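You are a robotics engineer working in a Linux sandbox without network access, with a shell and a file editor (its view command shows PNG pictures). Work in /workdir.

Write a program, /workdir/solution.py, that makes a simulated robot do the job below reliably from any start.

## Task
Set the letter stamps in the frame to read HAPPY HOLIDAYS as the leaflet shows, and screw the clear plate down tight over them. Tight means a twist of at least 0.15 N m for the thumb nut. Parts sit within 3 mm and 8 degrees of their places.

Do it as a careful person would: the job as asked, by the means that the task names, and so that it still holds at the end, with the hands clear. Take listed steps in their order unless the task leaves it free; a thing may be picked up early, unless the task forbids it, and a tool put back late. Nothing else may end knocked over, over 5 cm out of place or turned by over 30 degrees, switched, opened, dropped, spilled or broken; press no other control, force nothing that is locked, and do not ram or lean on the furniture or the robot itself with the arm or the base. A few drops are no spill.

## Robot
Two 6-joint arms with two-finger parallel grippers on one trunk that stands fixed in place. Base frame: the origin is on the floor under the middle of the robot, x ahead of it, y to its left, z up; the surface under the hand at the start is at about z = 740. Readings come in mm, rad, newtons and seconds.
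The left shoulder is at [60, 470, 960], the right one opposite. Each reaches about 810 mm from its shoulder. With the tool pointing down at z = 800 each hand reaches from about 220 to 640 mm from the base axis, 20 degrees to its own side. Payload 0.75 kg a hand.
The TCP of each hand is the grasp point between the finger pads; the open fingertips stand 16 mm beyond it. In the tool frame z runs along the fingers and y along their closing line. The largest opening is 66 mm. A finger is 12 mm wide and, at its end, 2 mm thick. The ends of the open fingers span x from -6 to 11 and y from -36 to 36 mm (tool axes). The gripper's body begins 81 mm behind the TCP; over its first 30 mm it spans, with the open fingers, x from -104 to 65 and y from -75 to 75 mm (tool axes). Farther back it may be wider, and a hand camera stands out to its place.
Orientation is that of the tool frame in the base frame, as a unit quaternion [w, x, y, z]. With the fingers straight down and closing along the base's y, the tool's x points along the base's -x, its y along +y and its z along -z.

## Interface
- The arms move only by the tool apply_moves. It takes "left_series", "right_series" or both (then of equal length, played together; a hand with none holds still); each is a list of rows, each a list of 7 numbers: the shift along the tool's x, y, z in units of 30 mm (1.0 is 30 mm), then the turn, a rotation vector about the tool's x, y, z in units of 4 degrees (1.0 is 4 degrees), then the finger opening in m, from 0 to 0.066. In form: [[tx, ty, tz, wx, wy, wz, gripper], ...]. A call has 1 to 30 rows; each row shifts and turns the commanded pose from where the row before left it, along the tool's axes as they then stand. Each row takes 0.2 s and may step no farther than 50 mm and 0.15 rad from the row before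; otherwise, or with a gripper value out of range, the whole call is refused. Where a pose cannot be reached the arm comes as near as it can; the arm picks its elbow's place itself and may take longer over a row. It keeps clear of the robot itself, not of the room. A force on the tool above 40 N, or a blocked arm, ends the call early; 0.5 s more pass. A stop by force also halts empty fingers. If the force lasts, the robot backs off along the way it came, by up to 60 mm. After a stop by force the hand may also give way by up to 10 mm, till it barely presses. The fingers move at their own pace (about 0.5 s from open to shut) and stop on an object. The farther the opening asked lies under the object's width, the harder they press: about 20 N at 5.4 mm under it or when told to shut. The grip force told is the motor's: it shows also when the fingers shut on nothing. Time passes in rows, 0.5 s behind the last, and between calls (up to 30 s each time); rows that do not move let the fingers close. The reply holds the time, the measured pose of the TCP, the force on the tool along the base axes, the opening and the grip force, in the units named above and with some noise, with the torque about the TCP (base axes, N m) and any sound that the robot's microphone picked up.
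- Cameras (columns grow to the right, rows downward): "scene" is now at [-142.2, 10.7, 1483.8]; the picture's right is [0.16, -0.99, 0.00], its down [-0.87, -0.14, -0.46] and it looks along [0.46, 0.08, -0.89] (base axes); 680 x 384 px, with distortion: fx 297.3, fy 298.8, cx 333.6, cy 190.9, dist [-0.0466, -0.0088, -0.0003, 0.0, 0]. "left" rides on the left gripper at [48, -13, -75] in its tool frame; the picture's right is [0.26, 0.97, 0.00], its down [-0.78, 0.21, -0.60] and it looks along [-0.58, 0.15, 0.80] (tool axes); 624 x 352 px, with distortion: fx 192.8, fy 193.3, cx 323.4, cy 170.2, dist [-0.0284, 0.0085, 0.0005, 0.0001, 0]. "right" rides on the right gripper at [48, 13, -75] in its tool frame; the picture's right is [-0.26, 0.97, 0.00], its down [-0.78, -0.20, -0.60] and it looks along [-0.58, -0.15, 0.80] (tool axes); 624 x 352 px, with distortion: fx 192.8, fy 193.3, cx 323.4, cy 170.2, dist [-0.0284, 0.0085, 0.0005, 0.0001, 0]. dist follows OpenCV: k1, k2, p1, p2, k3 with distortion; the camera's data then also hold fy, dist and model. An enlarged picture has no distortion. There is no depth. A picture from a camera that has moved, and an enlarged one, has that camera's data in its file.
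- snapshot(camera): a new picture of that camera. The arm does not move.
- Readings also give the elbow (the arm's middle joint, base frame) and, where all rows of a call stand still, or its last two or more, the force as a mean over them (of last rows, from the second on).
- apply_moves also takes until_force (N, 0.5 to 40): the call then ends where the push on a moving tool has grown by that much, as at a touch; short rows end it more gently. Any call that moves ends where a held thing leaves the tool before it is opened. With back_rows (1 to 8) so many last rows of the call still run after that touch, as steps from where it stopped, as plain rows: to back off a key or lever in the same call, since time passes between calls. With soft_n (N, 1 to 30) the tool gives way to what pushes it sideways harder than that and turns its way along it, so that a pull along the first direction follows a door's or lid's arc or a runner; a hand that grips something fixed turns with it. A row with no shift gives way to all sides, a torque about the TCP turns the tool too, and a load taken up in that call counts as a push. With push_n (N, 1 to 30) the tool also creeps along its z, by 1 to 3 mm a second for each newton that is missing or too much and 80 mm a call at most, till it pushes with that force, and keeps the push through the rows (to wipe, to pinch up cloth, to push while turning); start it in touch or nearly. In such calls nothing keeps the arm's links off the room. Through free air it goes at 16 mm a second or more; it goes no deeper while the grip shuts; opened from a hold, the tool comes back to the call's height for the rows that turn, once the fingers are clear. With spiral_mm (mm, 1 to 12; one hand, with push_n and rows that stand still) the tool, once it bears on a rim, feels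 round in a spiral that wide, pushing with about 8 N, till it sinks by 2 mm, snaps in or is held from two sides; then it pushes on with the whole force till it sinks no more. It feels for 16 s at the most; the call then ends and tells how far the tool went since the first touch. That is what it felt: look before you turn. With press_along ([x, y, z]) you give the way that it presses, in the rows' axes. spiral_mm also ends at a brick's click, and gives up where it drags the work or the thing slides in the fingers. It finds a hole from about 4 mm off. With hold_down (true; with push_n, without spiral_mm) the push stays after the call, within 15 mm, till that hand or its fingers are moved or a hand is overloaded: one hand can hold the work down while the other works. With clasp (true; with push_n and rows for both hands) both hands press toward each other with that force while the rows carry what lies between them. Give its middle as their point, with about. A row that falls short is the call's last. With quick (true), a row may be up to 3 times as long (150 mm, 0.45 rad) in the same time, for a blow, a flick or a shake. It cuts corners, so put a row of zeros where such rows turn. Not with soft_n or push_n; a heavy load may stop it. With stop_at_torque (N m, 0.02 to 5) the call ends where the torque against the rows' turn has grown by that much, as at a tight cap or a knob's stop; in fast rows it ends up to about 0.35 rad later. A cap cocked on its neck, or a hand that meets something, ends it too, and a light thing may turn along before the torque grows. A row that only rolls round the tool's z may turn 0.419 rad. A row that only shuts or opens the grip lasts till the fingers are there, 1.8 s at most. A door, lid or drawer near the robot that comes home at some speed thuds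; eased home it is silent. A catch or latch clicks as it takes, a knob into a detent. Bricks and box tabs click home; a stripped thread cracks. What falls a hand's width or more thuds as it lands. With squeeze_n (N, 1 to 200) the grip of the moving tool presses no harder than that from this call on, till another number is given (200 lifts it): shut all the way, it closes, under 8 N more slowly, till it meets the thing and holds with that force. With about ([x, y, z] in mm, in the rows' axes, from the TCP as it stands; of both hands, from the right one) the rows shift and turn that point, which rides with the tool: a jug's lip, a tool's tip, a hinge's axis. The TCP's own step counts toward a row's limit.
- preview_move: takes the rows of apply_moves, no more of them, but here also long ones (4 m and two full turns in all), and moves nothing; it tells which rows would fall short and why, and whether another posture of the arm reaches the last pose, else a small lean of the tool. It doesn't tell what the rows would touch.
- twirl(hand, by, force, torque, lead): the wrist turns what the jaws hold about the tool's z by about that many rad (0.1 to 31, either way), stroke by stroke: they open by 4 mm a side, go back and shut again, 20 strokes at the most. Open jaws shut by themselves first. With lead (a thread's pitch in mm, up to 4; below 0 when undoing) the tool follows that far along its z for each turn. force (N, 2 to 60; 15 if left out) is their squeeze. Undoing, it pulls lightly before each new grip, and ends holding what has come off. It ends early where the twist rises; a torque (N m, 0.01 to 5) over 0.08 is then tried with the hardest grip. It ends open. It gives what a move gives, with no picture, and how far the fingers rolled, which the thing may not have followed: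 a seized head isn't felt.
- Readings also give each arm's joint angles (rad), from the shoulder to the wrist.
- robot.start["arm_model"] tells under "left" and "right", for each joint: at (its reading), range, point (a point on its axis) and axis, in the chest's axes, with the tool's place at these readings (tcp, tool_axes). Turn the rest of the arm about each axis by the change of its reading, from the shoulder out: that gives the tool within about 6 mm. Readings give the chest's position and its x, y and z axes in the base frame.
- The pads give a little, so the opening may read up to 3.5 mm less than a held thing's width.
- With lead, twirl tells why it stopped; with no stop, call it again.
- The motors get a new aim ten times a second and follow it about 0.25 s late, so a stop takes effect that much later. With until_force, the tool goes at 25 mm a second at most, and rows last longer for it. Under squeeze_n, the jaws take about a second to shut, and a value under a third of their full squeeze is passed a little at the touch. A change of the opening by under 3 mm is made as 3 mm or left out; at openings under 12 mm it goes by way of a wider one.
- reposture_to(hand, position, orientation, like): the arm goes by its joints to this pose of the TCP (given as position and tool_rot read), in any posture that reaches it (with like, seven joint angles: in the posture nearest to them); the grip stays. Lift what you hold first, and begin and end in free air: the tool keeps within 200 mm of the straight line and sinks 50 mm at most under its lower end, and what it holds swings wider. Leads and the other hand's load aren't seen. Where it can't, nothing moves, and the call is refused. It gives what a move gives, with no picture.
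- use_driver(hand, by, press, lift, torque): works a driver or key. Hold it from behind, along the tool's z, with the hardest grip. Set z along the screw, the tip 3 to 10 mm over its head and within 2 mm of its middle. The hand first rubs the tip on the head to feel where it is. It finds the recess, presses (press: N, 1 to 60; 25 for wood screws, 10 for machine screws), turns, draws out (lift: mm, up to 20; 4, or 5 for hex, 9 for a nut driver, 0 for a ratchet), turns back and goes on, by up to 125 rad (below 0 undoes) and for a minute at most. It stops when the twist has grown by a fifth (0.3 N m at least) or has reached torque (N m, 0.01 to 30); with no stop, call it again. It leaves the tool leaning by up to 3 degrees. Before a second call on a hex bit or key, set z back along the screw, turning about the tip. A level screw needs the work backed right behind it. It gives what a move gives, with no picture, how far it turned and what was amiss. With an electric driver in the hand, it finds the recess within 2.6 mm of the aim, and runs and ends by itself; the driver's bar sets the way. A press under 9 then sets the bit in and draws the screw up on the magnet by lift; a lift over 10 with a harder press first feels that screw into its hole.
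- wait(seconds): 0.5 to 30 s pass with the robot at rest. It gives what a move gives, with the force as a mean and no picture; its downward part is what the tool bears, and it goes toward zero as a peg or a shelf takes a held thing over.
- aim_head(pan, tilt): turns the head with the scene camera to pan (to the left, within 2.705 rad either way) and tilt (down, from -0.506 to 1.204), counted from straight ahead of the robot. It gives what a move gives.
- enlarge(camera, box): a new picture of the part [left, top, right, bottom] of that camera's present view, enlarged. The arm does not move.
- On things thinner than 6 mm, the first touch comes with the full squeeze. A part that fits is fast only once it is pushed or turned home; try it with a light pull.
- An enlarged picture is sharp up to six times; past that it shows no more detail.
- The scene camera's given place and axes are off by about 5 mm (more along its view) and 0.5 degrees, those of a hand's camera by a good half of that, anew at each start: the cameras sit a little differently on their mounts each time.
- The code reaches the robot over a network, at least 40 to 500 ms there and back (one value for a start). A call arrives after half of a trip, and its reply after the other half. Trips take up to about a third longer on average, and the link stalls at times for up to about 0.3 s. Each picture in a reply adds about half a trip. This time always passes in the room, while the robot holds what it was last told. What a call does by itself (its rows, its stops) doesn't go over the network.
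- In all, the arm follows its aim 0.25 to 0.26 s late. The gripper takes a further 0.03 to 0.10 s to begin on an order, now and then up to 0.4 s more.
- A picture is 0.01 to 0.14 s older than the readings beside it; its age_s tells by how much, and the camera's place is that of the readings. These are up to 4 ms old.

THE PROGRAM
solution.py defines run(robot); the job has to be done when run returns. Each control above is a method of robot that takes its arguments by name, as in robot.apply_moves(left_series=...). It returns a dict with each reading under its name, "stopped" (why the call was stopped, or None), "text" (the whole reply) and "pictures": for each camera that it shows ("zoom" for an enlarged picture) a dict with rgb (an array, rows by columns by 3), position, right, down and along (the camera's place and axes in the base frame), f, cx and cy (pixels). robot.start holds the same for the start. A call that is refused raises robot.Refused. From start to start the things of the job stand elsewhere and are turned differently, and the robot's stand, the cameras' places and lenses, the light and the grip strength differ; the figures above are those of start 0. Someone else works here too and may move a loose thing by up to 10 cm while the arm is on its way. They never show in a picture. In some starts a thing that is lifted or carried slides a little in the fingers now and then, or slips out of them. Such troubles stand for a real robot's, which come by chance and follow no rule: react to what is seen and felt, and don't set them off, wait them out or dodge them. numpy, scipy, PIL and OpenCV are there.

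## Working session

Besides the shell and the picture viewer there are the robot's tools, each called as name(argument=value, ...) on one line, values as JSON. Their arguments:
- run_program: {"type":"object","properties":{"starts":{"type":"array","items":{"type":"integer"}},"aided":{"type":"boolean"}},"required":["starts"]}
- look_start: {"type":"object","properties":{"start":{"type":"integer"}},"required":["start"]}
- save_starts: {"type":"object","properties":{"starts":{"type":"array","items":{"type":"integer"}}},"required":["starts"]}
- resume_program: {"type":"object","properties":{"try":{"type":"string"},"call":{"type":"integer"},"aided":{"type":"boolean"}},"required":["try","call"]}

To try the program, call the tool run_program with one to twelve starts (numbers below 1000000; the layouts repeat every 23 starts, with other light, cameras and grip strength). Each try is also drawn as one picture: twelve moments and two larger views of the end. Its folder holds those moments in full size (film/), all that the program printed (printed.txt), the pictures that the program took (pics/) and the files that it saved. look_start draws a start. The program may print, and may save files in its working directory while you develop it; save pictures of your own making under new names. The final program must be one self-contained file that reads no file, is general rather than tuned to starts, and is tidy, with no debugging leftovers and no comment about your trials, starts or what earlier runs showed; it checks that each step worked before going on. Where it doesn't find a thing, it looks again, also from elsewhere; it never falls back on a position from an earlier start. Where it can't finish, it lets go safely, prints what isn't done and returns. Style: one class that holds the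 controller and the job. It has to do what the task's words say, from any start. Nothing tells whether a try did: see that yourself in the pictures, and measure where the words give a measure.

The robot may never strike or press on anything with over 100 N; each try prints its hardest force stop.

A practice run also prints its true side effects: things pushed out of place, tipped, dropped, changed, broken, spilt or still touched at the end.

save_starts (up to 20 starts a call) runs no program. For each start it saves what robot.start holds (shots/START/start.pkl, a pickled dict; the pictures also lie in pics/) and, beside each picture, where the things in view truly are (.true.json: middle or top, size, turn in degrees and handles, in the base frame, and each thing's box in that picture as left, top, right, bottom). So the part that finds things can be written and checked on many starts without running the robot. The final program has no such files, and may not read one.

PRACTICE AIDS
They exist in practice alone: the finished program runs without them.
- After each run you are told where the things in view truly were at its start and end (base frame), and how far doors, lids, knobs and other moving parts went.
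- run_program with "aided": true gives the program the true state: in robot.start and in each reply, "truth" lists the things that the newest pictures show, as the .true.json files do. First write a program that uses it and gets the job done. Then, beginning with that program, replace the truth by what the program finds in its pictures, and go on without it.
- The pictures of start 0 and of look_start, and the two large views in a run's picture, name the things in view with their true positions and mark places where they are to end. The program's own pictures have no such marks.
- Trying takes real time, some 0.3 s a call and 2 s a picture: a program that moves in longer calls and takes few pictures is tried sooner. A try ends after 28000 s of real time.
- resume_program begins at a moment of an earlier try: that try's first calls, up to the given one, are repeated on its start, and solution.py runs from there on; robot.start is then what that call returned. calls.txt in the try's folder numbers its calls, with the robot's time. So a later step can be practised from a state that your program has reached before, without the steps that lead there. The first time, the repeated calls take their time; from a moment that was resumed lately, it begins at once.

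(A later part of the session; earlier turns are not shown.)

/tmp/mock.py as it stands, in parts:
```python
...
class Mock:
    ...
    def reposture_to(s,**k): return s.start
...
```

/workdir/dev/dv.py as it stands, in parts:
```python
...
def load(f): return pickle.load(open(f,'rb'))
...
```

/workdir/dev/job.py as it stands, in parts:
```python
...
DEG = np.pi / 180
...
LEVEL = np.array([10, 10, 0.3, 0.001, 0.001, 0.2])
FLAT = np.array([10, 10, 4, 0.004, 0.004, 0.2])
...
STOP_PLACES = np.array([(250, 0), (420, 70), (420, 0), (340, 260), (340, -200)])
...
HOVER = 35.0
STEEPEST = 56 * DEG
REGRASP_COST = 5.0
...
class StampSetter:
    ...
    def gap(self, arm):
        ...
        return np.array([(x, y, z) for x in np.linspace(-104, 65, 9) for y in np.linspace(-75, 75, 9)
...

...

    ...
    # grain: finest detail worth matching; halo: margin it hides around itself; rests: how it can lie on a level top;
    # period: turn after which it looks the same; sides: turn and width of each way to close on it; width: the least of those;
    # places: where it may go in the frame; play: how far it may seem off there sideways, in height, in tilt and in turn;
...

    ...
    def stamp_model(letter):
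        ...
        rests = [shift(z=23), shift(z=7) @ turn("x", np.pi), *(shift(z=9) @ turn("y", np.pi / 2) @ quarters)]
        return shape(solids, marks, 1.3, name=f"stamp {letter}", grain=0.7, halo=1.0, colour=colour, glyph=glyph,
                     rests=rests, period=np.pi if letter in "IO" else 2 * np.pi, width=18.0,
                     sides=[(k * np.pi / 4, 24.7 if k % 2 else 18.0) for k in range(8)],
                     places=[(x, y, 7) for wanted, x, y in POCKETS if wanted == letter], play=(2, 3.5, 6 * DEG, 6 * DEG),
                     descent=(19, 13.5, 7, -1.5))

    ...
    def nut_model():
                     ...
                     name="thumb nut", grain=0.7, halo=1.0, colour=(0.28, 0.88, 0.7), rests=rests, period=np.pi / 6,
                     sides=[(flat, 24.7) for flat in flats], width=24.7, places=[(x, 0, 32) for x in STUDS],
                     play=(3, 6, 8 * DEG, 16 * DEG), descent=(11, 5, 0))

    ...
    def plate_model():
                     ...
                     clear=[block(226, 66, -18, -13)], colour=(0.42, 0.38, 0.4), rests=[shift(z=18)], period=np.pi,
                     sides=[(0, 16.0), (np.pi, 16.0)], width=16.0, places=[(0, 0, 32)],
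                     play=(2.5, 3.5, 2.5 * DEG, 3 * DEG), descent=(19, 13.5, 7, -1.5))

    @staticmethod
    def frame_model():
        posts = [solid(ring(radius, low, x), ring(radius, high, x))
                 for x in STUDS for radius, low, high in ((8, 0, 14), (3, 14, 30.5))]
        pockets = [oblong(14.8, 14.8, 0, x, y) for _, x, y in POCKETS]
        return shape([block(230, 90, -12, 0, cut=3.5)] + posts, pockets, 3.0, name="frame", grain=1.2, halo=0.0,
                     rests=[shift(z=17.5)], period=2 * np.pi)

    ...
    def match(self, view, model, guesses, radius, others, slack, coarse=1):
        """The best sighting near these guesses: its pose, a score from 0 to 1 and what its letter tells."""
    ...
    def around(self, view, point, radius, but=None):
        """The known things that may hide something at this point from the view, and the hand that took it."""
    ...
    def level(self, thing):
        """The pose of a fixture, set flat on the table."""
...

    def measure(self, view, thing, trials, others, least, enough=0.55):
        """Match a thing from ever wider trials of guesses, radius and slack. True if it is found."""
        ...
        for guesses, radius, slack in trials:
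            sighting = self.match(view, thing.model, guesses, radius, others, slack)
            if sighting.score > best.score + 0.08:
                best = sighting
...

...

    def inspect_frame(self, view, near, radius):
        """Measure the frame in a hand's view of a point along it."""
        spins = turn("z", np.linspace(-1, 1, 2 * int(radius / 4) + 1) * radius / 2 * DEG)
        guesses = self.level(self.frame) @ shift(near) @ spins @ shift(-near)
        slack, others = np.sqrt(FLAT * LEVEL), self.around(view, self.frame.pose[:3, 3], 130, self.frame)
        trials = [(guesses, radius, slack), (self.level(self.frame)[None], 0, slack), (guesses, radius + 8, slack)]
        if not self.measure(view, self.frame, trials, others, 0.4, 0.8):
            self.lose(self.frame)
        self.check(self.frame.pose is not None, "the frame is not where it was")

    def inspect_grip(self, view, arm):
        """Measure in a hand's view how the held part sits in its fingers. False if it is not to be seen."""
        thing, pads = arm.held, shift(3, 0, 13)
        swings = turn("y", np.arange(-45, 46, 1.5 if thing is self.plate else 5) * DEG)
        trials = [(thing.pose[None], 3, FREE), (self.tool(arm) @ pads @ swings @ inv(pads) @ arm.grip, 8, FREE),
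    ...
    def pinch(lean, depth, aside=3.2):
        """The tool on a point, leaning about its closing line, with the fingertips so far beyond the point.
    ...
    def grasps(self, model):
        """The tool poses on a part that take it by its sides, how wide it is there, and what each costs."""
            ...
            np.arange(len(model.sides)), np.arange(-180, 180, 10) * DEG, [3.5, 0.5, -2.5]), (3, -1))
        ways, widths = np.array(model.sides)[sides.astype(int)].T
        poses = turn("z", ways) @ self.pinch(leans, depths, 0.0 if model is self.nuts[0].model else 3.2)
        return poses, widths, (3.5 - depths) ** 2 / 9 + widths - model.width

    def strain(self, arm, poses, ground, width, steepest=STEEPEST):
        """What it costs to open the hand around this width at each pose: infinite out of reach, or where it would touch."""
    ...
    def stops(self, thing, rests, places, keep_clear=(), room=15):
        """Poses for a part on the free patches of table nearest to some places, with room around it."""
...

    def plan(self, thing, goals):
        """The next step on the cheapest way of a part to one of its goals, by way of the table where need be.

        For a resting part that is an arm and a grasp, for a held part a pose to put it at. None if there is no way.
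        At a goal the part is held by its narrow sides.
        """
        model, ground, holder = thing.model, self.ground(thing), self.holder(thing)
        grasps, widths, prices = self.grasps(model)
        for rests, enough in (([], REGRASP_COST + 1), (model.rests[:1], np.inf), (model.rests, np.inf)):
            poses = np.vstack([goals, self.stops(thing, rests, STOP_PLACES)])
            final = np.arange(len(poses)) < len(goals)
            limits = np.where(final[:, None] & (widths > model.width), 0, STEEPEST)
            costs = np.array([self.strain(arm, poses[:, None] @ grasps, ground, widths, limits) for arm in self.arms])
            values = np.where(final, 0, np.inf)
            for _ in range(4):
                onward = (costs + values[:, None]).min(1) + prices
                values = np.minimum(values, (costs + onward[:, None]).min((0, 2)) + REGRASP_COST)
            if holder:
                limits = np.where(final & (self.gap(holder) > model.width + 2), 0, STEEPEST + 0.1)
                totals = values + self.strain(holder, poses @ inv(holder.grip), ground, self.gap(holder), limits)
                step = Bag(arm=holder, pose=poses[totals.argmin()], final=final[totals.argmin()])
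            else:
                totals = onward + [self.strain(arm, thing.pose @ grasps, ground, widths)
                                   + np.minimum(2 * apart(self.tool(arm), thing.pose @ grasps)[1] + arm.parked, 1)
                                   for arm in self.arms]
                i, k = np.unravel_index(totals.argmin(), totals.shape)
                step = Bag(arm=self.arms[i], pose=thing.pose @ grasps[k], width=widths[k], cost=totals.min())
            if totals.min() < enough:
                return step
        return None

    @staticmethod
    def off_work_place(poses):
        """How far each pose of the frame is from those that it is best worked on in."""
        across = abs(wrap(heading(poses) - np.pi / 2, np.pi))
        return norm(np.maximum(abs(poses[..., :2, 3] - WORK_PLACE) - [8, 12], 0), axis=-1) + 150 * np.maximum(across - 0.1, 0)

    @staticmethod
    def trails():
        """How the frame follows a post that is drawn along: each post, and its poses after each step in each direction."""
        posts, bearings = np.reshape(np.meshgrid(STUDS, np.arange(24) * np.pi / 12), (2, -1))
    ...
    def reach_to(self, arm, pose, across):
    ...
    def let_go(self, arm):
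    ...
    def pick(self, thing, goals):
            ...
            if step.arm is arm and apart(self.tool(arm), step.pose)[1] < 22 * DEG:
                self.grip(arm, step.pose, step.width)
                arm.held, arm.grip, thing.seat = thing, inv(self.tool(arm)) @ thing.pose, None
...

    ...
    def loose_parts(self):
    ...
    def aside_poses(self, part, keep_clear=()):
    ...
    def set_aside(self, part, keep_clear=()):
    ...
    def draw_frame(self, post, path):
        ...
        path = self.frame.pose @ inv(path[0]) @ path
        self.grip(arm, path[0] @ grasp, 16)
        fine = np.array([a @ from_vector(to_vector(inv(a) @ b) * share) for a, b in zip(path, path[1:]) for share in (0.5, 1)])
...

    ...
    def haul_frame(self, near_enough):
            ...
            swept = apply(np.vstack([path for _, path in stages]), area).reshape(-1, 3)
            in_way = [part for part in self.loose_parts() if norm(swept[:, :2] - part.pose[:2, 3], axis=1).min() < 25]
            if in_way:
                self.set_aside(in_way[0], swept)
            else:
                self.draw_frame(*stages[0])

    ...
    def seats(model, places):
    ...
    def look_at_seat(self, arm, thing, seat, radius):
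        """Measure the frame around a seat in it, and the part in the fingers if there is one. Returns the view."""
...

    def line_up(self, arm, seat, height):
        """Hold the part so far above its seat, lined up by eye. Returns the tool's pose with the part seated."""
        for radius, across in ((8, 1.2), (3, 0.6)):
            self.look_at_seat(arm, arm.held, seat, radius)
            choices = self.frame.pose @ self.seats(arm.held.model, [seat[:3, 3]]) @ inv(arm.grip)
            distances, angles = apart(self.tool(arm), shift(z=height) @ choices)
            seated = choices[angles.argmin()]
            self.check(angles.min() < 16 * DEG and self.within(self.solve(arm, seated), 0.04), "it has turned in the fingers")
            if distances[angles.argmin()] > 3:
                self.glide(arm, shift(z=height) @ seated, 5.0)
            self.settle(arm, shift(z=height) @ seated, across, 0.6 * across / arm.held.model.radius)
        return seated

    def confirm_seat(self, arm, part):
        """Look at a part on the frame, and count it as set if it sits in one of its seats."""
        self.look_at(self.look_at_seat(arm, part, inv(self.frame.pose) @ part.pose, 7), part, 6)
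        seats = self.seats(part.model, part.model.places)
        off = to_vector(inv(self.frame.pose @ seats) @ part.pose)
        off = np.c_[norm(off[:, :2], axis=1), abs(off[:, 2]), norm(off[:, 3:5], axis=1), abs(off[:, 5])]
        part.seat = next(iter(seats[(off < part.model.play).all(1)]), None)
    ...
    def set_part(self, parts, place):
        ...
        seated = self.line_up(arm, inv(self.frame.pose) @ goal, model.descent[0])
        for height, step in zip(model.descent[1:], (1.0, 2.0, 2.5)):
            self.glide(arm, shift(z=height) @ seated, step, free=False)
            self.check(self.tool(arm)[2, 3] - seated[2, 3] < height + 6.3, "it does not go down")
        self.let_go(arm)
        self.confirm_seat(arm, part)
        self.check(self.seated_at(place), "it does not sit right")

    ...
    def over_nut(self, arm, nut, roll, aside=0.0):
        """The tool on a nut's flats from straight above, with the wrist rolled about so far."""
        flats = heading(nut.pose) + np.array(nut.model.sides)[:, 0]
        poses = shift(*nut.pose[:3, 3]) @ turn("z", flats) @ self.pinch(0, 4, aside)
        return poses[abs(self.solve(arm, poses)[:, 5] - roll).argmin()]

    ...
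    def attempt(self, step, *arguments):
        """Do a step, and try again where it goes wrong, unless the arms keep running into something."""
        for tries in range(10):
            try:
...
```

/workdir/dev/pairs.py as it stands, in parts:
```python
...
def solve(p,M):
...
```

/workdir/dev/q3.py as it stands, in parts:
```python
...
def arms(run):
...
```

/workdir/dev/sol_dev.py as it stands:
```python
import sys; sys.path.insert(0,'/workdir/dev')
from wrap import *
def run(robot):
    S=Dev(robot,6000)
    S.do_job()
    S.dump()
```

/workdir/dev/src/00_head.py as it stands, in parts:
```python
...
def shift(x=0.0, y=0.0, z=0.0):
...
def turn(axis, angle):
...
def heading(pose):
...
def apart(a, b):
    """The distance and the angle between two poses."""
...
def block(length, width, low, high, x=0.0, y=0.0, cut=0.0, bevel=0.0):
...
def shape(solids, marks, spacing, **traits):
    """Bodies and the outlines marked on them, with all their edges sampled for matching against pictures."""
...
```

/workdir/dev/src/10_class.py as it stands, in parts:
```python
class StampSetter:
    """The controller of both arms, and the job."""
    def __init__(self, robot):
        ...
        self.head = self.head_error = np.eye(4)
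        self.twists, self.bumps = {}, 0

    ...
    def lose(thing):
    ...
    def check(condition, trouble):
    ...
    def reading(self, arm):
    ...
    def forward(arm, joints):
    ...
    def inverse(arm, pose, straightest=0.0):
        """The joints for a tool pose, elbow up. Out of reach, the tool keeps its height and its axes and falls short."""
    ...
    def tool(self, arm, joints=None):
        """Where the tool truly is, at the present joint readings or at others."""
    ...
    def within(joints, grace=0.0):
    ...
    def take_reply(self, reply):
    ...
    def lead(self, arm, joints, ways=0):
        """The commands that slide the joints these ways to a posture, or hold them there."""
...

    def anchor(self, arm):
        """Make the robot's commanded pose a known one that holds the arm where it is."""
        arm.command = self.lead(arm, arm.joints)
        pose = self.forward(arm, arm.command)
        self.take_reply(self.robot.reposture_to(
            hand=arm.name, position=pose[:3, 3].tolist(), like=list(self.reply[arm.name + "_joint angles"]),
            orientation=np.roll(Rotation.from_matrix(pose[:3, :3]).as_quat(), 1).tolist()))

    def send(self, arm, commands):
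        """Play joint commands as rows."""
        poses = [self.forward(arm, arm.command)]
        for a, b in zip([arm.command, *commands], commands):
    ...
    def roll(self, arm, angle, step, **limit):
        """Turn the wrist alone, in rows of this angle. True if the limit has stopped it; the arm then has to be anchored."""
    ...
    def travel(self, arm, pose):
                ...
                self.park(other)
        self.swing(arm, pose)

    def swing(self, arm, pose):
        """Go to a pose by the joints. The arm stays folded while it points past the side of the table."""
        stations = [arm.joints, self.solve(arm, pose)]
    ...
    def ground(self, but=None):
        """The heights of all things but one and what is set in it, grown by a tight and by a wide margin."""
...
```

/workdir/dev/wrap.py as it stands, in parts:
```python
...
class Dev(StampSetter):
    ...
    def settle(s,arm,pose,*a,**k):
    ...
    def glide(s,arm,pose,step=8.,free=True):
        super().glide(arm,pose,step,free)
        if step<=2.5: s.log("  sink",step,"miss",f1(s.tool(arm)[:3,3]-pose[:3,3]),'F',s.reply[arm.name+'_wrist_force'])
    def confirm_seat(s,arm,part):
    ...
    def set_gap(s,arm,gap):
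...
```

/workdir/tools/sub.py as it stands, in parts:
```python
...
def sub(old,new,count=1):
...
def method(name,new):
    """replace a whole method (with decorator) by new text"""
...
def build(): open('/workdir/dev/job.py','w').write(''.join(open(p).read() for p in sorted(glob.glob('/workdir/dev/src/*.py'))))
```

View /workdir/view/a.png

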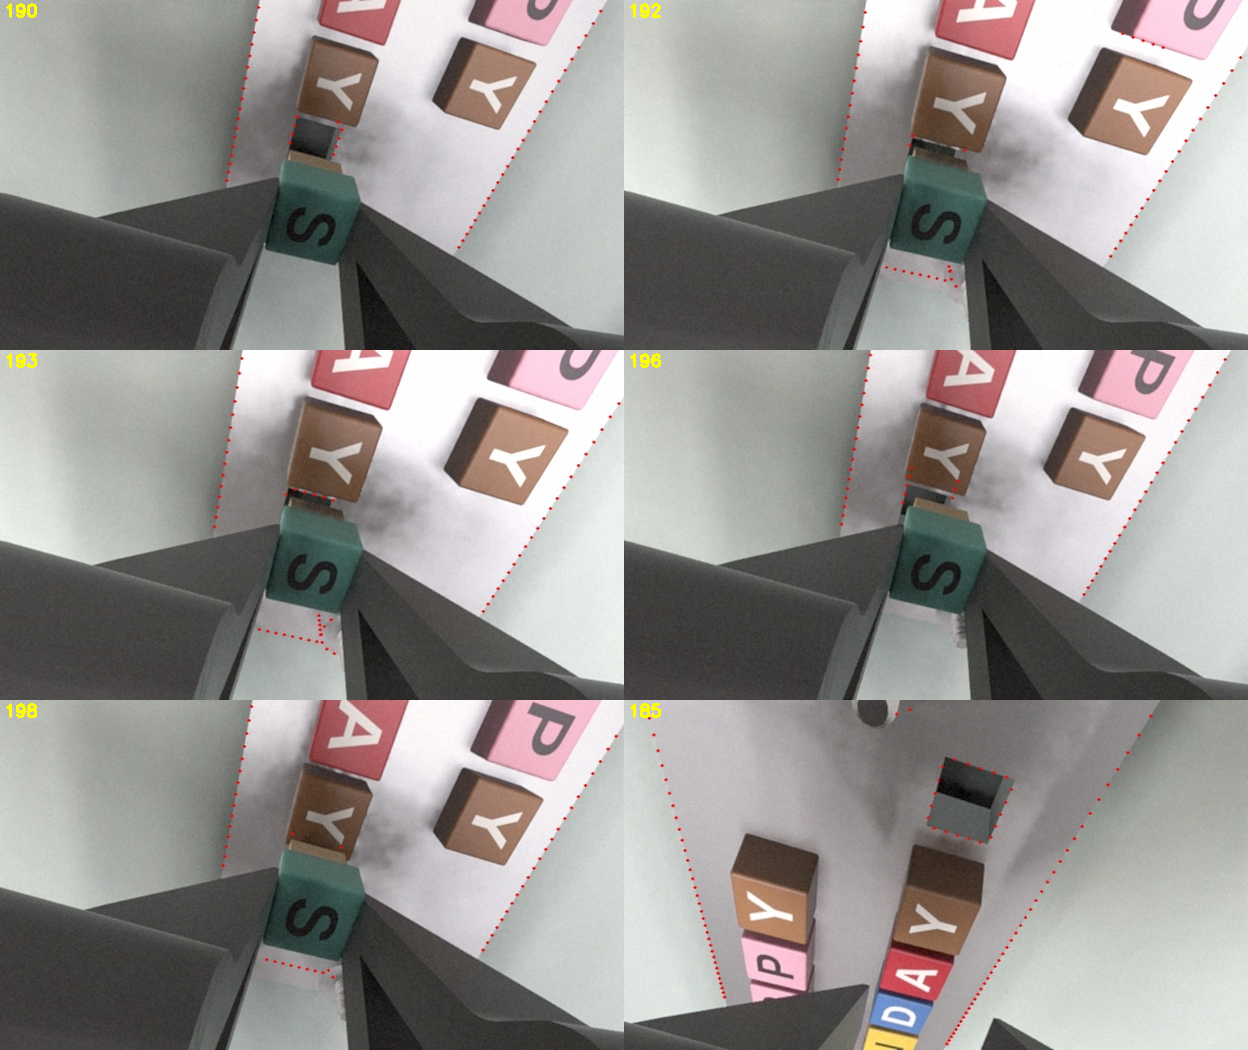

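```bash
cd /workdir; cp -r dev/src dev/src_ctx6; cat > /tmp/e1.py <<'E'
import sys; sys.path.insert(0,'/workdir/tools')
from sub import *
# anchoring
method('anchor','''
    def anchor(self, arm):
        """Make the robot's commanded pose, which strays as rows add up, a known one that holds the arm where it is."""
        command = self.lead(arm, arm.joints)
        pose = self.forward(arm, command)
        with suppress(self.robot.Refused):
            self.take_reply(self.robot.reposture_to(
                hand=arm.name, position=pose[:3, 3].tolist(), like=list(self.reply[arm.name + "_joint angles"]),
                orientation=np.roll(Rotation.from_matrix(pose[:3, :3]).as_quat(), 1).tolist()))
            arm.command = command
''')
sub('''        self.swing(arm, pose)

    def swing''','''        self.swing(arm, pose)
        self.anchor(arm)

    def swing''')
# composite frame
sub('''    def frame_model():
''','''    def frame_model(filled=()):
        heads = [block(17.6, 17.6, -0.5, 14, x, y, bevel=0.5, cut=0.4) for x, y in filled]
''')
sub("shape([block(230, 90, -12, 0, cut=3.5)] + posts, pockets, 3.0,","shape([block(230, 90, -12, 0, cut=3.5)] + posts + heads, pockets, 3.0,")
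sub('''    def measure(self, view, thing, trials, others, least, enough=0.55):''','''    def measure(self, view, thing, trials, others, least, enough=0.55, model=None):''')
sub('''            sighting = self.match(view, thing.model, guesses, radius, others, slack)
            if sighting.score > best.score + 0.08:''','''            sighting = self.match(view, model or thing.model, guesses, radius, others, slack)
            if sighting.score > best.score + 0.08:''')
method('inspect_frame','''
    def inspect_frame(self, view, near, radius):
        """Measure the frame, with the stamps that are set in it, in a hand's view of a point along it."""
        spins = turn("z", np.linspace(-1, 1, 2 * int(radius / 4) + 1) * radius / 2 * DEG)
        guesses = self.level(self.frame) @ shift(near) @ spins @ shift(-near)
        model = self.frame_model([stamp.seat[:2, 3] for stamp in self.stamps if stamp.seat is not None])
        others = [other for other in self.around(view, self.frame.pose[:3, 3], 130, self.frame)
                  if other.model.glyph is None or other.seat is None]
        slack = np.sqrt(FLAT * LEVEL)
        trials = [(guesses, radius, slack), (self.level(self.frame)[None], 0, slack), (guesses, radius + 8, slack)]
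        if not self.measure(view, self.frame, trials, others, 0.4, 0.75, model):
            self.lose(self.frame)
        self.check(self.frame.pose is not None, "the frame is not where it was")
''')
# grasps
sub('''sides=[(k * np.pi / 4, 24.7 if k % 2 else 18.0) for k in range(8)],''','''sides=sides,''')
sub('''        return shape(solids, marks, 1.3, name=f"stamp''','''        sides = [(turn("z", k * np.pi / 4), 24.7 if k % 2 else 18.0) for k in range(8)]
        sides += [(shift(z=-8) @ turn("x", way * np.pi / 2), 30.0) for way in (-1, 1)]
        return shape(solids, marks, 1.3, name=f"stamp''')
sub("sides=[(flat, 24.7) for flat in flats]",'sides=[(turn("z", flat), 24.7) for flat in flats]')
sub("sides=[(0, 16.0), (np.pi, 16.0)]",'sides=[(turn("z", way), 16.0) for way in (0, np.pi)]')
sub('''        ways, widths = np.array(model.sides)[sides.astype(int)].T
        poses = turn("z", ways) @ self.pinch''','''        ways, widths = (np.array(column)[sides.astype(int)] for column in zip(*model.sides))
        poses = ways @ self.pinch''')
sub('''        flats = heading(nut.pose) + np.array(nut.model.sides)[:, 0]
        poses = shift(*nut.pose[:3, 3]) @ turn("z", flats) @ self.pinch(0, 4, aside)''','''        flats = np.array([way for way, _ in nut.model.sides])
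        poses = shift(*nut.pose[:3, 3]) @ turn("z", heading(nut.pose)) @ flats @ self.pinch(0, 4, aside)''')
sub("sides: turn and width of each way to close on it","sides: pose and width of each way to close on it")
build()
E
python3 /tmp/e1.py; cd dev; cat > q6.py <<'E'
from dv import *
import sys
def restored(run,name='state.pkl'):
    n=int(run.split('start')[-1]);st=load(f'/workdir/shots/{n}/start.pkl')
    S=StampSetter(Bag(start=st));d=load(f'/workdir/runs/{run}/{name}')
    for a,v in zip(S.arms,d['arms']): vars(a).update(v);a.held=S.things[a.held] if a.held else None
    for t,v in zip(S.things,d['things']): vars(t).update(v)
    vars(S).update(d['rest']);return S
if __name__=='__main__':
  for run,name in (('026_start4','stamp Y'),('026_start5','stamp O')):
    S=restored(run);p=[t for t in S.stamps if t.model.name==name and abs(t.pose[2,2])<.5][0]
    print(p.pose[:3,3],p.pose[:3,2],S.frame.pose[:3,3])
    for fr in (0,1):
        if fr: S.frame.pose=shift(340,45,757.5)@turn('z',np.pi/2)
        t=time.time();st=S.plan(p,S.frame.pose@S.seats(p.model,p.model.places[:1]))
        print(st and (st.arm.name,st.width,st.cost,np.arccos(-st.pose[2,2])/DEG,S.solve(st.arm,st.pose)),time.time()-t)
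E
python3 q6.py
```

```text
[599.04   2.77 749.24] [ 0.99 -0.12 -0.  ] [539.22  25.34 757.57]
None 3.3892464637756348
None 2.5830178260803223
[666.32 107.16 749.95] [-0.09 -0.99  0.06] [337.45  58.6  758.18]
('left', np.float64(30.0), np.float64(29.225913385026224), np.float64(40.19003188229183), array([-0.63, -0.22,  0.6 ,  0.54,  0.56, -0.89])) 3.284205436706543
None 2.931810140609741
```

```bash
cd /workdir/dev; python3 - <<'E'
from q6 import *
S=restored('026_start4');a=S.arms[0];print(a.links,a.shoulder[:3,3]);print(S.robot.start['arm_model']['left']['range'],S.robot.start['arm_model']['left']['at'],S.inverse(a,S.reading(a)))
for t in S.things: t.pose=None
g=S.ground();m=S.stamps[0].model;G,W,P=S.grasps(m);a.offsets=a.offsets*0
for r in range(620,790,15):
    row=[]
    for yaw in range(0,181,15):
        T=shift(60+r*np.cos(.5),470-r*np.sin(.5),740)@turn('z',yaw*DEG-.5)@m.rests[2]
        c=S.strain(a,T@G,g,W);row.append(('s' if np.isfinite(c[W==18]).any() else '.')+('e' if np.isfinite(c[W==30]).any() else '.')+('d' if np.isfinite(c[W==24.7]).any() else '.'))
    up=[]
    for yaw in range(0,46,11):
        T=shift(60+r*np.cos(.5),470-r*np.sin(.5),740)@turn('z',yaw*DEG-.5)@m.rests[0]
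        c=S.strain(a,T@G,g,W);up.append(('s' if np.isfinite(c[W==18]).any() else '.')+('d' if np.isfinite(c[W==24.7]).any() else '.'))
    print(r,*row,'|',*up)
E
```

```text
(np.float64(305.8473311964647), np.float64(300.05132894223283), np.float64(199.71206773753056)) [ 59.9 469.9 959.9]
[[-3.05433, 3.05433], [-1.81514, 1.22173], [0.0, 0.0], [0.03491, 3.10669], [-3.05433, 3.05433], [-1.8326, 2.19911], [-3.05433, 3.05433]] [0.56043, 0.2042, 0.0, 1.44409, 0.00052, 1.50465, 0.55868] [-0.56 -1.17  1.25  0.    1.5  -0.56]
620 s.. s.. se. se. se. .e. .e. .e. se. se. se. s.. s.. | sd sd sd sd sd
635 s.. s.. se. se. se. .e. .e. .e. se. se. s.. s.. s.. | sd sd sd sd sd
650 s.. s.. se. se. .e. .e. .e. .e. .e. se. s.. s.. s.. | sd sd sd sd sd
665 s.. s.. s.. se. .e. .e. .e. .e. .e. se. s.. s.. s.. | sd sd sd sd sd
680 s.. s.. s.. se. .e. .e. .e. .e. .e. s.. s.. s.. s.. | sd sd sd sd sd
695 s.. s.. s.. ... .e. .e. .e. .e. .e. ... s.. s.. s.. | s. sd sd sd .d
710 s.. s.. s.. ... .e. .e. .e. .e. ... ... s.. s.. s.. | s. sd sd sd .d
725 s.. s.. ... ... ... .e. .e. .e. ... ... ... s.. s.. | s. s. sd .d .d
740 s.. ... ... ... ... ... .e. ... ... ... ... ... s.. | s. s. .. .d .d
755 ... ... ... ... ... ... ... ... ... ... ... ... ... | .. .. .. .. ..
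770 ... ... ... ... ... ... ... ... ... ... ... ... ... | .. .. .. .. ..
785 ... ... ... ... ... ... ... ... ... ... ... ... ... | .. .. .. .. ..
```

```bash
cd /workdir; cat > /tmp/e2.py <<'E'
import sys; sys.path.insert(0,'/workdir/tools')
from sub import *
sub("descent=(19, 13.5, 7, -1.5))","descent=(19, 8, -1.5))",2)
method('plan','''
    def plan(self, thing, goals):
        """The next step on the cheapest way of a part to one of its goals, by way of the table where need be.

        For a resting part that is an arm and a grasp, for a held part a pose to put it at. None if there is no way.
        At a goal the part is held by its narrow sides, and best so that the hand's camera sees it from the side.
        As a last resort, a resting part is taken askew.
        """
        model, ground, holder = thing.model, self.ground(thing), self.holder(thing)
        grasps, widths, prices = self.grasps(model)
        for rests, skews, enough in (([], [0], REGRASP_COST + 1), (model.rests[:1], [0], np.inf),
                                     (model.rests, [0, -0.4, 0.4], np.inf)):
            poses = np.vstack([goals, self.stops(thing, rests, STOP_PLACES)])
            final = np.arange(len(poses)) < len(goals)
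            limits = np.where(final[:, None] & (widths > model.width), 0, STEEPEST)
            costs = np.array([self.strain(arm, poses[:, None] @ grasps, ground, widths, limits) for arm in self.arms])
            costs[:, final] += self.overlook(goals[:, None] @ grasps)
            values = np.where(final, 0, np.inf)
            for _ in range(4):
                onward = (costs + values[:, None]).min(1) + prices
                values = np.minimum(values, (costs + onward[:, None]).min((0, 2)) + REGRASP_COST)
            if holder:
                tools = poses @ inv(holder.grip)
                limits = np.where(final & (self.gap(holder) > model.width + 2), 0, STEEPEST + 0.1)
                totals = values + self.strain(holder, tools, ground, self.gap(holder), limits) + final * self.overlook(tools)
                step = Bag(arm=holder, pose=poses[totals.argmin()], final=final[totals.argmin()])
            else:
                middle, extra = shift(*thing.pose[:3, 3]), 12 * np.abs(skews)[:, None]
                tools = (middle @ turn("z", skews) @ inv(middle) @ thing.pose)[:, None] @ grasps
                totals = onward[:, None] + extra + [self.strain(arm, tools, ground, widths + extra)
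                                                    + np.minimum(2 * apart(self.tool(arm), tools)[1] + arm.parked, 1)
                                                    for arm in self.arms]
                i, j, k = np.unravel_index(totals.argmin(), totals.shape)
                step = Bag(arm=self.arms[i], pose=tools[j, k], width=widths[k] + extra[j, 0], cost=totals.min())
            if totals.min() < enough:
                return step
        return None

    @staticmethod
    def overlook(tools):
        """What it costs that the hand leans so that its camera sees only the top of the part in it."""
        return 30 * np.maximum(tools[..., 2, 0] - 0.1, 0)
''')
method('grip','''
    def grip(self, arm, pose, width, least):
        """Come straight down to a pose from above it, and shut the fingers on something between these widths."""
        arm.gap = width + 10
        self.reach_to(arm, shift(z=HOVER - 10) @ pose, 1.5)
        self.glide(arm, pose, 5.0)
        self.check(apart(self.tool(arm), pose)[0] < 6, "the fingers are held up")
        self.settle(arm, pose, 0.9)
        self.check(least - 4 < self.set_gap(arm, 0.0) < width + 3, "the fingers have missed it")
''')
sub("self.grip(arm, step.pose, step.width)","self.grip(arm, step.pose, step.width, thing.model.width)")
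sub("self.grip(arm, path[0] @ grasp, 16)","self.grip(arm, path[0] @ grasp, 16, 16)")
sub('''            in_way = [part for part in self.loose_parts() if norm(swept[:, :2] - part.pose[:2, 3], axis=1).min() < 25]
            if in_way:
                self.set_aside(in_way[0], swept)
''','''            in_way = next((part for part in self.loose_parts() if norm(swept[:, :2] - part.pose[:2, 3], axis=1).min() < 25
                           and self.plan(part, self.aside_poses(part, swept))), None)
            if in_way:
                self.set_aside(in_way, swept)
''')
method('line_up','''
    def line_up(self, arm, seat, height):
        """Hold the part so far above its seat, lined up by eye. Returns the tool's pose with the part seated.

        The aim lies a little toward the shoulder, as the hand strays outward going down; it wanders while the part sticks.
        """
        aim = turn("z", arm.joints[0]) @ (shift(-0.5) @ turn("z", 2.4 * self.sticks) @ [0.7 * (self.sticks % 5) ** 0.5, 0, 0, 1])
        for radius, across in ((8, 1.2), (3, 0.6)):
            self.look_at_seat(arm, arm.held, seat, radius)
            choices = shift(*aim[:3]) @ self.frame.pose @ self.seats(arm.held.model, [seat[:3, 3]]) @ inv(arm.grip)
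            distances, angles = apart(self.tool(arm), shift(z=height) @ choices)
            seated = choices[angles.argmin()]
            self.check(angles.min() < 16 * DEG and self.within(self.solve(arm, seated), 0.04), "it has turned in the fingers")
            if distances[angles.argmin()] > 3:
                self.glide(arm, shift(z=height) @ seated, 5.0)
            self.settle(arm, shift(z=height) @ seated, across, 0.6 * across / arm.held.model.radius)
            self.check(apart(self.tool(arm), shift(z=height) @ seated)[0] < 6, "it is held up")
        return seated
''')
sub('''        for height, step in zip(model.descent[1:], (1.0, 2.0, 2.5)):
            self.glide(arm, shift(z=height) @ seated, step, free=False)
            self.check(self.tool(arm)[2, 3] - seated[2, 3] < height + 6.3, "it does not go down")
        self.let_go(arm)
''','''        self.sticks += 1
        for height in model.descent[1:]:
            self.glide(arm, shift(z=height) @ seated, 2.5, free=False)
            self.check(self.tool(arm)[2, 3] - seated[2, 3] < height + 6.3, "it does not go down")
        self.sticks = 0
        self.let_go(arm)
''')
sub("self.twists, self.bumps = {}, 0","self.twists, self.bumps, self.sticks = {}, 0, 0")
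sub("for tries in range(10):","for tries in range(14):")
build()
E
python3 /tmp/e2.py; cd dev; python3 q6.py; sed -i 's/if step<=2.5: s.log/if step<=2.5: s.log/' wrap.py; cd ..; cp dev/sol_dev.py solution.py
```

```text
[599.04   2.77 749.24] [ 0.99 -0.12 -0.  ] [539.22  25.34 757.57]Traceback (most recent call last):
  File "/workdir/dev/q6.py", line 15, in <module>
    t=time.time();st=S.plan(p,S.frame.pose@S.seats(p.model,p.model.places[:1]))
                     ~~~~~~^^^^^^^^^^^^^^^^^^^^^^^^^^^^^^^^^^^^^^^^^^^^^^^^^^^^
  File "/workdir/dev/job.py", line 1155, in plan
    + np.minimum(2 * apart(self.tool(arm), tools)[1] + arm.parked, 1)
                     ~~~~~^^^^^^^^^^^^^^^^^^^^^^^
  File "/workdir/dev/job.py", line 113, in apart
    vector = to_vector(inv(a) @ b)
  File "/workdir/dev/job.py", line 100, in to_vector
    return np.concatenate([pose[..., :3, 3], Rotation.from_matrix(pose[..., :3, :3]).as_rotvec()], -1)
                                             ~~~~~~~~~~~~~~~~~~~~^^^^^^^^^^^^^^^^^^^
  File "scipy/spatial/transform/_rotation.pyx", line 1128, in scipy.spatial.transform._rotation.Rotation.from_matrix
ValueError: Expected `matrix` to have shape (3, 3) or (N, 3, 3), got (1, 1080, 3, 3)
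```

```bash
cd /workdir; cat > /tmp/e3.py <<'E'
import sys; sys.path.insert(0,'/workdir/tools')
from sub import *
sub('''    return np.concatenate([pose[..., :3, 3], Rotation.from_matrix(pose[..., :3, :3]).as_rotvec()], -1)''',
'''    shifts = pose[..., :3, 3]
    return np.concatenate([shifts, Rotation.from_matrix(pose[..., :3, :3].reshape(-1, 3, 3)).as_rotvec().reshape(shifts.shape)], -1)''')
build()
E
python3 /tmp/e3.py; cd dev; python3 q6.py
```

```text
[599.04   2.77 749.24] [ 0.99 -0.12 -0.  ] [539.22  25.34 757.57]
None 3.9560232162475586
('left', np.float64(22.8), np.float64(26.449993798604243), np.float64(39.89578522443852), array([-0.78, -0.2 ,  0.56,  0.35,  0.56, -0.48])) 3.6203644275665283
[666.32 107.16 749.95] [-0.09 -0.99  0.06] [337.45  58.6  758.18]
('left', np.float64(30.0), np.float64(29.225913385026224), np.float64(40.19003188229183), array([-0.63, -0.22,  0.6 ,  0.54,  0.56, -0.89])) 3.643129587173462
None 3.317509412765503
```

run_program(starts=[4,5,6,8,9,7], aided=true)

```text
start 4: the program ran to its end; ended at 1512 s after 853 calls; force stops 0; side effects: none; picture: runs/028_start4/film.png
truly, at the start (base frame, mm): stamp frame middle [537.0, 25.0, 764.0], turned -86.0 degrees; red letter stamp middle [380.0, 118.0, 755.0], turned -76.0 degrees; red letter stamp middle [600.0, 304.0, 764.0], turned -90.0 degrees; blue letter stamp middle [600.0, 256.0, 764.0], turned -90.0 degrees; green letter stamp middle [554.0, 423.0, 755.0], turned -62.0 degrees; green letter stamp middle [642.0, 430.0, 755.0], turned -7.0 degrees; yellow letter stamp middle [550.0, 304.0, 764.0], turned -90.0 degrees; purple letter stamp middle [550.0, 256.0, 764.0], turned -90.0 degrees; orange letter stamp middle [430.0, 79.0, 755.0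], turned 99.0 degrees; pink letter stamp middle [350.0, 209.0, 755.0], turned 157.0 degrees; pink letter stamp middle [500.0, 304.0, 764.0], turned -90.0 degrees; teal letter stamp middle [500.0, 256.0, 764.0], turned -90.0 degrees; brown letter stamp middle [616.0, -71.0, 755.0], turned 86.0 degrees; brown letter stamp middle [453.0, 10.0, 755.0], turned 108.0 degrees; clear keeper plate middle [580.0, -240.0, 774.0], turned -90.0 degrees; thumb nut middle [400.0, -351.0, 747.0], turned 77.0 degrees
truly, at the end (base frame, mm): stamp frame middle [331.0, 61.0, 764.0], turned -81.0 degrees; red letter stamp middle [316.0, 27.0, 757.0], turned -82.0 degrees; red letter stamp middle [347.0, 85.0, 757.0], turned -82.0 degrees; blue letter stamp middle [312.0, 48.0, 757.0], turned -81.0 degrees; green letter stamp middle [300.0, 131.0, 757.0], turned -81.0 degrees; green letter stamp middle [344.0, 106.0, 757.0], turned -81.0 degrees; yellow letter stamp middle [309.0, 69.0, 757.0], turned -82.0 degrees; purple letter stamp middle [306.0, 89.0, 757.0], turned -81.0 degrees; orange letter stamp middle [303.0, 110.0, 757.0], turned -81.0 degrees; pink letter stamp middle [353.0, 44.0, 757.0], turned -81.0 degrees; pink letter stamp middle [350.0, 64.0, 757.0], turned -81.0 degrees; teal letter stamp middle [322.0, -15.0, 757.0], turned -81.0 degrees; brown letter stamp middle [319.0, 7.0, 757.0], turned -82.0 degrees; brown letter stamp middle [357.0, 23.0, 757.0], turned -81.0 degrees; clear keeper plate middle [330.0, 62.0, 786.0], turned -81.0 degrees; thumb nut middle [315.0, 160.0, 784.0], turned 62.0 degrees
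Done. Twist on the nuts: 0.23 N m, 0.26 N m

start 5: the program ran to its end; ended at 1529 s after 836 calls; force stops 0; side effects: none; picture: runs/028_start5/film.png
truly, at the start (base frame, mm): stamp frame middle [492.0, 59.0, 764.0], turned 80.0 degrees; red letter stamp middle [613.0, 489.0, 755.0], turned 105.0 degrees; red letter stamp middle [600.0, 354.0, 764.0], turned -90.0 degrees; blue letter stamp middle [600.0, 306.0, 764.0], turned -90.0 degrees; green letter stamp middle [322.0, 211.0, 755.0], turned 18.0 degrees; green letter stamp middle [662.0, 211.0, 755.0], turned 161.0 degrees; yellow letter stamp middle [550.0, 354.0, 764.0], turned -90.0 degrees; purple letter stamp middle [550.0, 306.0, 764.0], turned -90.0 degrees; orange letter stamp middle [621.0, 111.0, 755.0], turned 36.0 degrees; pink letter stamp middle [345.0, 286.0, 755.0], turned 15.0 degrees; pink letter stamp middle [500.0, 354.0, 764.0], turned -90.0 degrees; teal letter stamp middle [500.0, 306.0, 764.0], turned -90.0 degrees; brown letter stamp middle [395.0, 178.0, 755.0], turned -153.0 degrees; brown letter stamp middle [543.0, -109.0, 763.0], turned -44.0 degrees; clear keeper plate middle [603.0, -218.0, 774.0], turned -96.0 degrees; thumb nut middle [307.0, -34.0, 747.0], turned 122.0 degrees
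truly, at the end (base frame, mm): stamp frame middle [336.0, 61.0, 764.0], turned 83.0 degrees; red letter stamp middle [360.0, 90.0, 757.0], turned 83.0 degrees; red letter stamp middle [314.0, 43.0, 757.0], turned 83.0 degrees; blue letter stamp middle [357.0, 69.0, 757.0], turned 83.0 degrees; green letter stamp middle [347.0, -14.0, 757.0], turned 83.0 degrees; green letter stamp middle [311.0, 22.0, 757.0], turned 83.0 degrees; yellow letter stamp middle [355.0, 48.0, 757.0], turned -97.0 degrees; purple letter stamp middle [352.0, 28.0, 757.0], turned 83.0 degrees; orange letter stamp middle [349.0, 7.0, 757.0], turned 83.0 degrees; pink letter stamp middle [319.0, 84.0, 757.0], turned 83.0 degrees; pink letter stamp middle [316.0, 63.0, 757.0], turned 83.0 degrees; teal letter stamp middle [365.0, 131.0, 757.0], turned 83.0 degrees; brown letter stamp middle [322.0, 105.0, 757.0], turned 83.0 degrees; brown letter stamp middle [362.0, 110.0, 757.0], turned 83.0 degrees; clear keeper plate middle [336.0, 62.0, 786.0], turned -97.0 degrees; thumb nut middle [349.0, 160.0, 784.0], turned -46.0 degrees
Done. Twist on the nuts: 0.23 N m, 0.28 N m

start 6: the program ran to its end; ended at 1781 s after 910 calls; force stops 0; side effects: none; picture: runs/028_start6/film.png
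truly, at the start (base frame, mm): stamp frame middle [498.0, 35.0, 764.0], turned 170.0 degrees; red letter stamp middle [594.0, 450.0, 755.0], turned 32.0 degrees; red letter stamp middle [600.0, 304.0, 764.0], turned -90.0 degrees; blue letter stamp middle [600.0, 256.0, 764.0], turned -90.0 degrees; green letter stamp middle [417.0, 322.0, 755.0], turned 75.0 degrees; green letter stamp middle [394.0, 152.0, 755.0], turned 56.0 degrees; yellow letter stamp middle [550.0, 304.0, 764.0], turned -90.0 degrees; purple letter stamp middle [550.0, 256.0, 764.0], turned -90.0 degrees; orange letter stamp middle [540.0, 432.0, 755.0], turned 66.0 degrees; pink letter stamp middle [733.0, 333.0, 755.0], turned 120.0 degrees; pink letter stamp middle [500.0, 304.0, 764.0], turned -90.0 degrees; teal letter stamp middle [500.0, 256.0, 764.0], turned -90.0 degrees; brown letter stamp middle [767.0, 406.0, 755.0], turned 51.0 degrees; brown letter stamp middle [493.0, -57.0, 755.0], turned 156.0 degrees; clear keeper plate middle [607.0, -233.0, 774.0], turned -97.0 degrees; thumb nut middle [387.0, -319.0, 747.0], turned -100.0 degrees
truly, at the end (base frame, mm): stamp frame middle [336.0, 54.0, 764.0], turned 87.0 degrees; red letter stamp middle [357.0, 84.0, 757.0], turned 87.0 degrees; red letter stamp middle [315.0, 34.0, 757.0], turned 87.0 degrees; blue letter stamp middle [356.0, 63.0, 757.0], turned 87.0 degrees; green letter stamp middle [352.0, -20.0, 757.0], turned 87.0 degrees; green letter stamp middle [314.0, 13.0, 757.0], turned 87.0 degrees; yellow letter stamp middle [355.0, 43.0, 757.0], turned -92.0 degrees; orange letter stamp middle [353.0, 1.0, 757.0], turned -93.0 degrees; pink letter stamp middle [317.0, 76.0, 757.0], turned 87.0 degrees; pink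 letter stamp middle [316.0, 55.0, 757.0], turned 87.0 degrees; teal letter stamp middle [359.0, 126.0, 757.0], turned 87.0 degrees; brown letter stamp middle [358.0, 105.0, 757.0], turned 87.0 degrees; brown letter stamp middle [318.0, 97.0, 757.0], turned 87.0 degrees; clear keeper plate middle [337.0, 54.0, 786.0], turned -93.0 degrees; thumb nut middle [331.0, -46.0, 784.0], turned 94.0 degrees; thumb nut middle [341.0, 154.0, 784.0], turned -130.0 degrees
Done. Twist on the nuts: 0.24 N m, 0.25 N m

start 8: the program ran to its end; ended at 857 s after 388 calls; force stops 0; side effects: none; picture: runs/028_start8/film.png
truly, at the start (base frame, mm): stamp frame middle [545.0, 15.0, 764.0], turned -1.0 degrees; red letter stamp middle [412.0, 94.0, 755.0], turned 165.0 degrees; red letter stamp middle [600.0, 304.0, 764.0], turned -90.0 degrees; blue letter stamp middle [600.0, 256.0, 764.0], turned -90.0 degrees; green letter stamp middle [313.0, 215.0, 755.0], turned -94.0 degrees; green letter stamp middle [392.0, 416.0, 755.0], turned -171.0 degrees; yellow letter stamp middle [550.0, 304.0, 764.0], turned -90.0 degrees; purple letter stamp middle [550.0, 256.0, 764.0], turned -90.0 degrees; orange letter stamp middle [518.0, 131.0, 755.0], turned 144.0 degrees; pink letter stamp middle [640.0, 314.0, 755.0], turned 119.0 degrees; pink letter stamp middle [500.0, 304.0, 764.0], turned -90.0 degrees; teal letter stamp middle [500.0, 256.0, 764.0], turned -90.0 degrees; brown letter stamp middle [662.0, 150.0, 755.0], turned 139.0 degrees; brown letter stamp middle [423.0, -277.0, 755.0], turned 25.0 degrees; clear keeper plate middle [591.0, -263.0, 774.0], turned -94.0 degrees; thumb nut middle [394.0, -164.0, 747.0], turned 100.0 degrees
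truly, at the end (base frame, mm): stamp frame middle [340.0, 37.0, 764.0], turned 86.0 degrees; red letter stamp middle [303.0, 328.0, 755.0], turned -45.0 degrees; red letter stamp middle [319.0, 17.0, 757.0], turned 87.0 degrees; blue letter stamp middle [598.0, 256.0, 764.0], turned -90.0 degrees; green letter stamp middle [313.0, 215.0, 755.0], turned -94.0 degrees; green letter stamp middle [318.0, -4.0, 757.0], turned 87.0 degrees; yellow letter stamp middle [548.0, 304.0, 764.0], turned -90.0 degrees; purple letter stamp middle [549.0, 256.0, 764.0], turned -90.0 degrees; orange letter stamp middle [518.0, 131.0, 755.0], turned 144.0 degrees; pink letter stamp middle [640.0, 314.0, 755.0], turned 119.0 degrees; pink letter stamp middle [321.0, 37.0, 757.0], turned 86.0 degrees; teal letter stamp middle [499.0, 256.0, 764.0], turned -90.0 degrees; brown letter stamp middle [662.0, 150.0, 755.0], turned 139.0 degrees; brown letter stamp middle [423.0, -277.0, 755.0], turned 25.0 degrees; clear keeper plate middle [591.0, -263.0, 774.0], turned -94.0 degrees; thumb nut middle [394.0, -164.0, 747.0], turned 100.0 degrees
Stopped, as no grasp holds good. Not done: stamp P, stamp Y, stamp H, stamp O, stamp L, stamp I, stamp D, stamp A, stamp Y, stamp S, clear plate, thumb nut, thumb nut.

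start 9: the program ran to its end; ended at 1267 s after 631 calls; force stops 0; side effects: none; picture: runs/028_start9/film.png
truly, at the start (base frame, mm): stamp frame middle [494.0, 119.0, 764.0], turned -109.0 degrees; red letter stamp middle [460.0, 565.0, 755.0], turned -85.0 degrees; red letter stamp middle [600.0, 404.0, 764.0], turned -90.0 degrees; blue letter stamp middle [600.0, 356.0, 764.0], turned -90.0 degrees; green letter stamp middle [617.0, 127.0, 755.0], turned -71.0 degrees; green letter stamp middle [358.0, 519.0, 755.0], turned 20.0 degrees; yellow letter stamp middle [550.0, 404.0, 764.0], turned -90.0 degrees; purple letter stamp middle [550.0, 356.0, 764.0], turned -90.0 degrees; orange letter stamp middle [685.0, 390.0, 755.0], turned -12.0 degrees; pink letter stamp middle [382.0, 367.0, 755.0], turned -173.0 degrees; pink letter stamp middle [500.0, 404.0, 764.0], turned -90.0 degrees; teal letter stamp middle [500.0, 356.0, 764.0], turned -90.0 degrees; brown letter stamp middle [606.0, 230.0, 755.0], turned 24.0 degrees; brown letter stamp middle [583.0, -321.0, 755.0], turned 64.0 degrees; clear keeper plate middle [576.0, -137.0, 774.0], turned -88.0 degrees; thumb nut middle [670.0, -157.0, 747.0], turned -163.0 degrees
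truly, at the end (base frame, mm): stamp frame middle [328.0, 54.0, 764.0], turned -95.0 degrees; red letter stamp middle [306.0, 24.0, 757.0], turned -95.0 degrees; red letter stamp middle [350.0, 73.0, 757.0], turned -95.0 degrees; blue letter stamp middle [308.0, 45.0, 757.0], turned -95.0 degrees; green letter stamp middle [315.0, 129.0, 757.0], turned 85.0 degrees; green letter stamp middle [352.0, 94.0, 757.0], turned -95.0 degrees; yellow letter stamp middle [310.0, 66.0, 757.0], turned -95.0 degrees; purple letter stamp middle [311.0, 87.0, 757.0], turned -95.0 degrees; orange letter stamp middle [313.0, 108.0, 757.0], turned 86.0 degrees; pink letter stamp middle [347.0, 31.0, 757.0], turned -94.0 degrees; pink letter stamp middle [348.0, 52.0, 757.0], turned -94.0 degrees; teal letter stamp middle [302.0, -18.0, 757.0], turned -94.0 degrees; brown letter stamp middle [304.0, 4.0, 757.0], turned -95.0 degrees; brown letter stamp middle [345.0, 11.0, 757.0], turned -95.0 degrees; clear keeper plate middle [328.0, 53.0, 786.0], turned -95.0 degrees; thumb nut middle [320.0, -46.0, 784.0], turned 90.0 degrees
Done. Twist on the nuts: 0.23 N m, 0.24 N m

start 7: the program ran to its end; ended at 1323 s after 706 calls; force stops 0; side effects: none; picture: runs/028_start7/film.png
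truly, at the start (base frame, mm): stamp frame middle [539.0, 75.0, 764.0], turned -90.0 degrees; red letter stamp middle [423.0, 269.0, 755.0], turned -24.0 degrees; red letter stamp middle [600.0, 354.0, 764.0], turned -90.0 degrees; blue letter stamp middle [600.0, 306.0, 764.0], turned -90.0 degrees; green letter stamp middle [409.0, 510.0, 755.0], turned 21.0 degrees; green letter stamp middle [388.0, 369.0, 755.0], turned -39.0 degrees; yellow letter stamp middle [550.0, 354.0, 764.0], turned -90.0 degrees; purple letter stamp middle [550.0, 306.0, 764.0], turned -90.0 degrees; orange letter stamp middle [412.0, -29.0, 755.0], turned -47.0 degrees; pink letter stamp middle [617.0, 73.0, 755.0], turned -135.0 degrees; pink letter stamp middle [500.0, 354.0, 764.0], turned -90.0 degrees; teal letter stamp middle [500.0, 306.0, 764.0], turned -90.0 degrees; brown letter stamp middle [497.0, 468.0, 755.0], turned -93.0 degrees; brown letter stamp middle [382.0, -297.0, 755.0], turned -104.0 degrees; clear keeper plate middle [563.0, -192.0, 774.0], turned -98.0 degrees; thumb nut middle [391.0, -178.0, 747.0], turned -162.0 degrees
truly, at the end (base frame, mm): stamp frame middle [346.0, 49.0, 764.0], turned -92.0 degrees; red letter stamp middle [325.0, 18.0, 757.0], turned -91.0 degrees; red letter stamp middle [367.0, 69.0, 757.0], turned -92.0 degrees; blue letter stamp middle [326.0, 39.0, 757.0], turned -92.0 degrees; green letter stamp middle [367.0, 90.0, 757.0], turned -92.0 degrees; green letter stamp middle [329.0, 123.0, 757.0], turned -92.0 degrees; yellow letter stamp middle [327.0, 60.0, 757.0], turned 88.0 degrees; purple letter stamp middle [327.0, 81.0, 757.0], turned -92.0 degrees; orange letter stamp middle [328.0, 102.0, 757.0], turned 88.0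 degrees; pink letter stamp middle [366.0, 48.0, 757.0], turned -92.0 degrees; teal letter stamp middle [324.0, -24.0, 757.0], turned -92.0 degrees; brown letter stamp middle [365.0, 6.0, 757.0], turned -92.0 degrees; brown letter stamp middle [325.0, -3.0, 757.0], turned -92.0 degrees; clear keeper plate middle [346.0, 49.0, 786.0], turned -92.0 degrees; thumb nut middle [350.0, 148.0, 784.0], turned 170.0 degrees; thumb nut middle [343.0, -51.0, 784.0], turned 170.0 degrees
Done. Twist on the nuts: 0.24 N m, 0.24 N m
```

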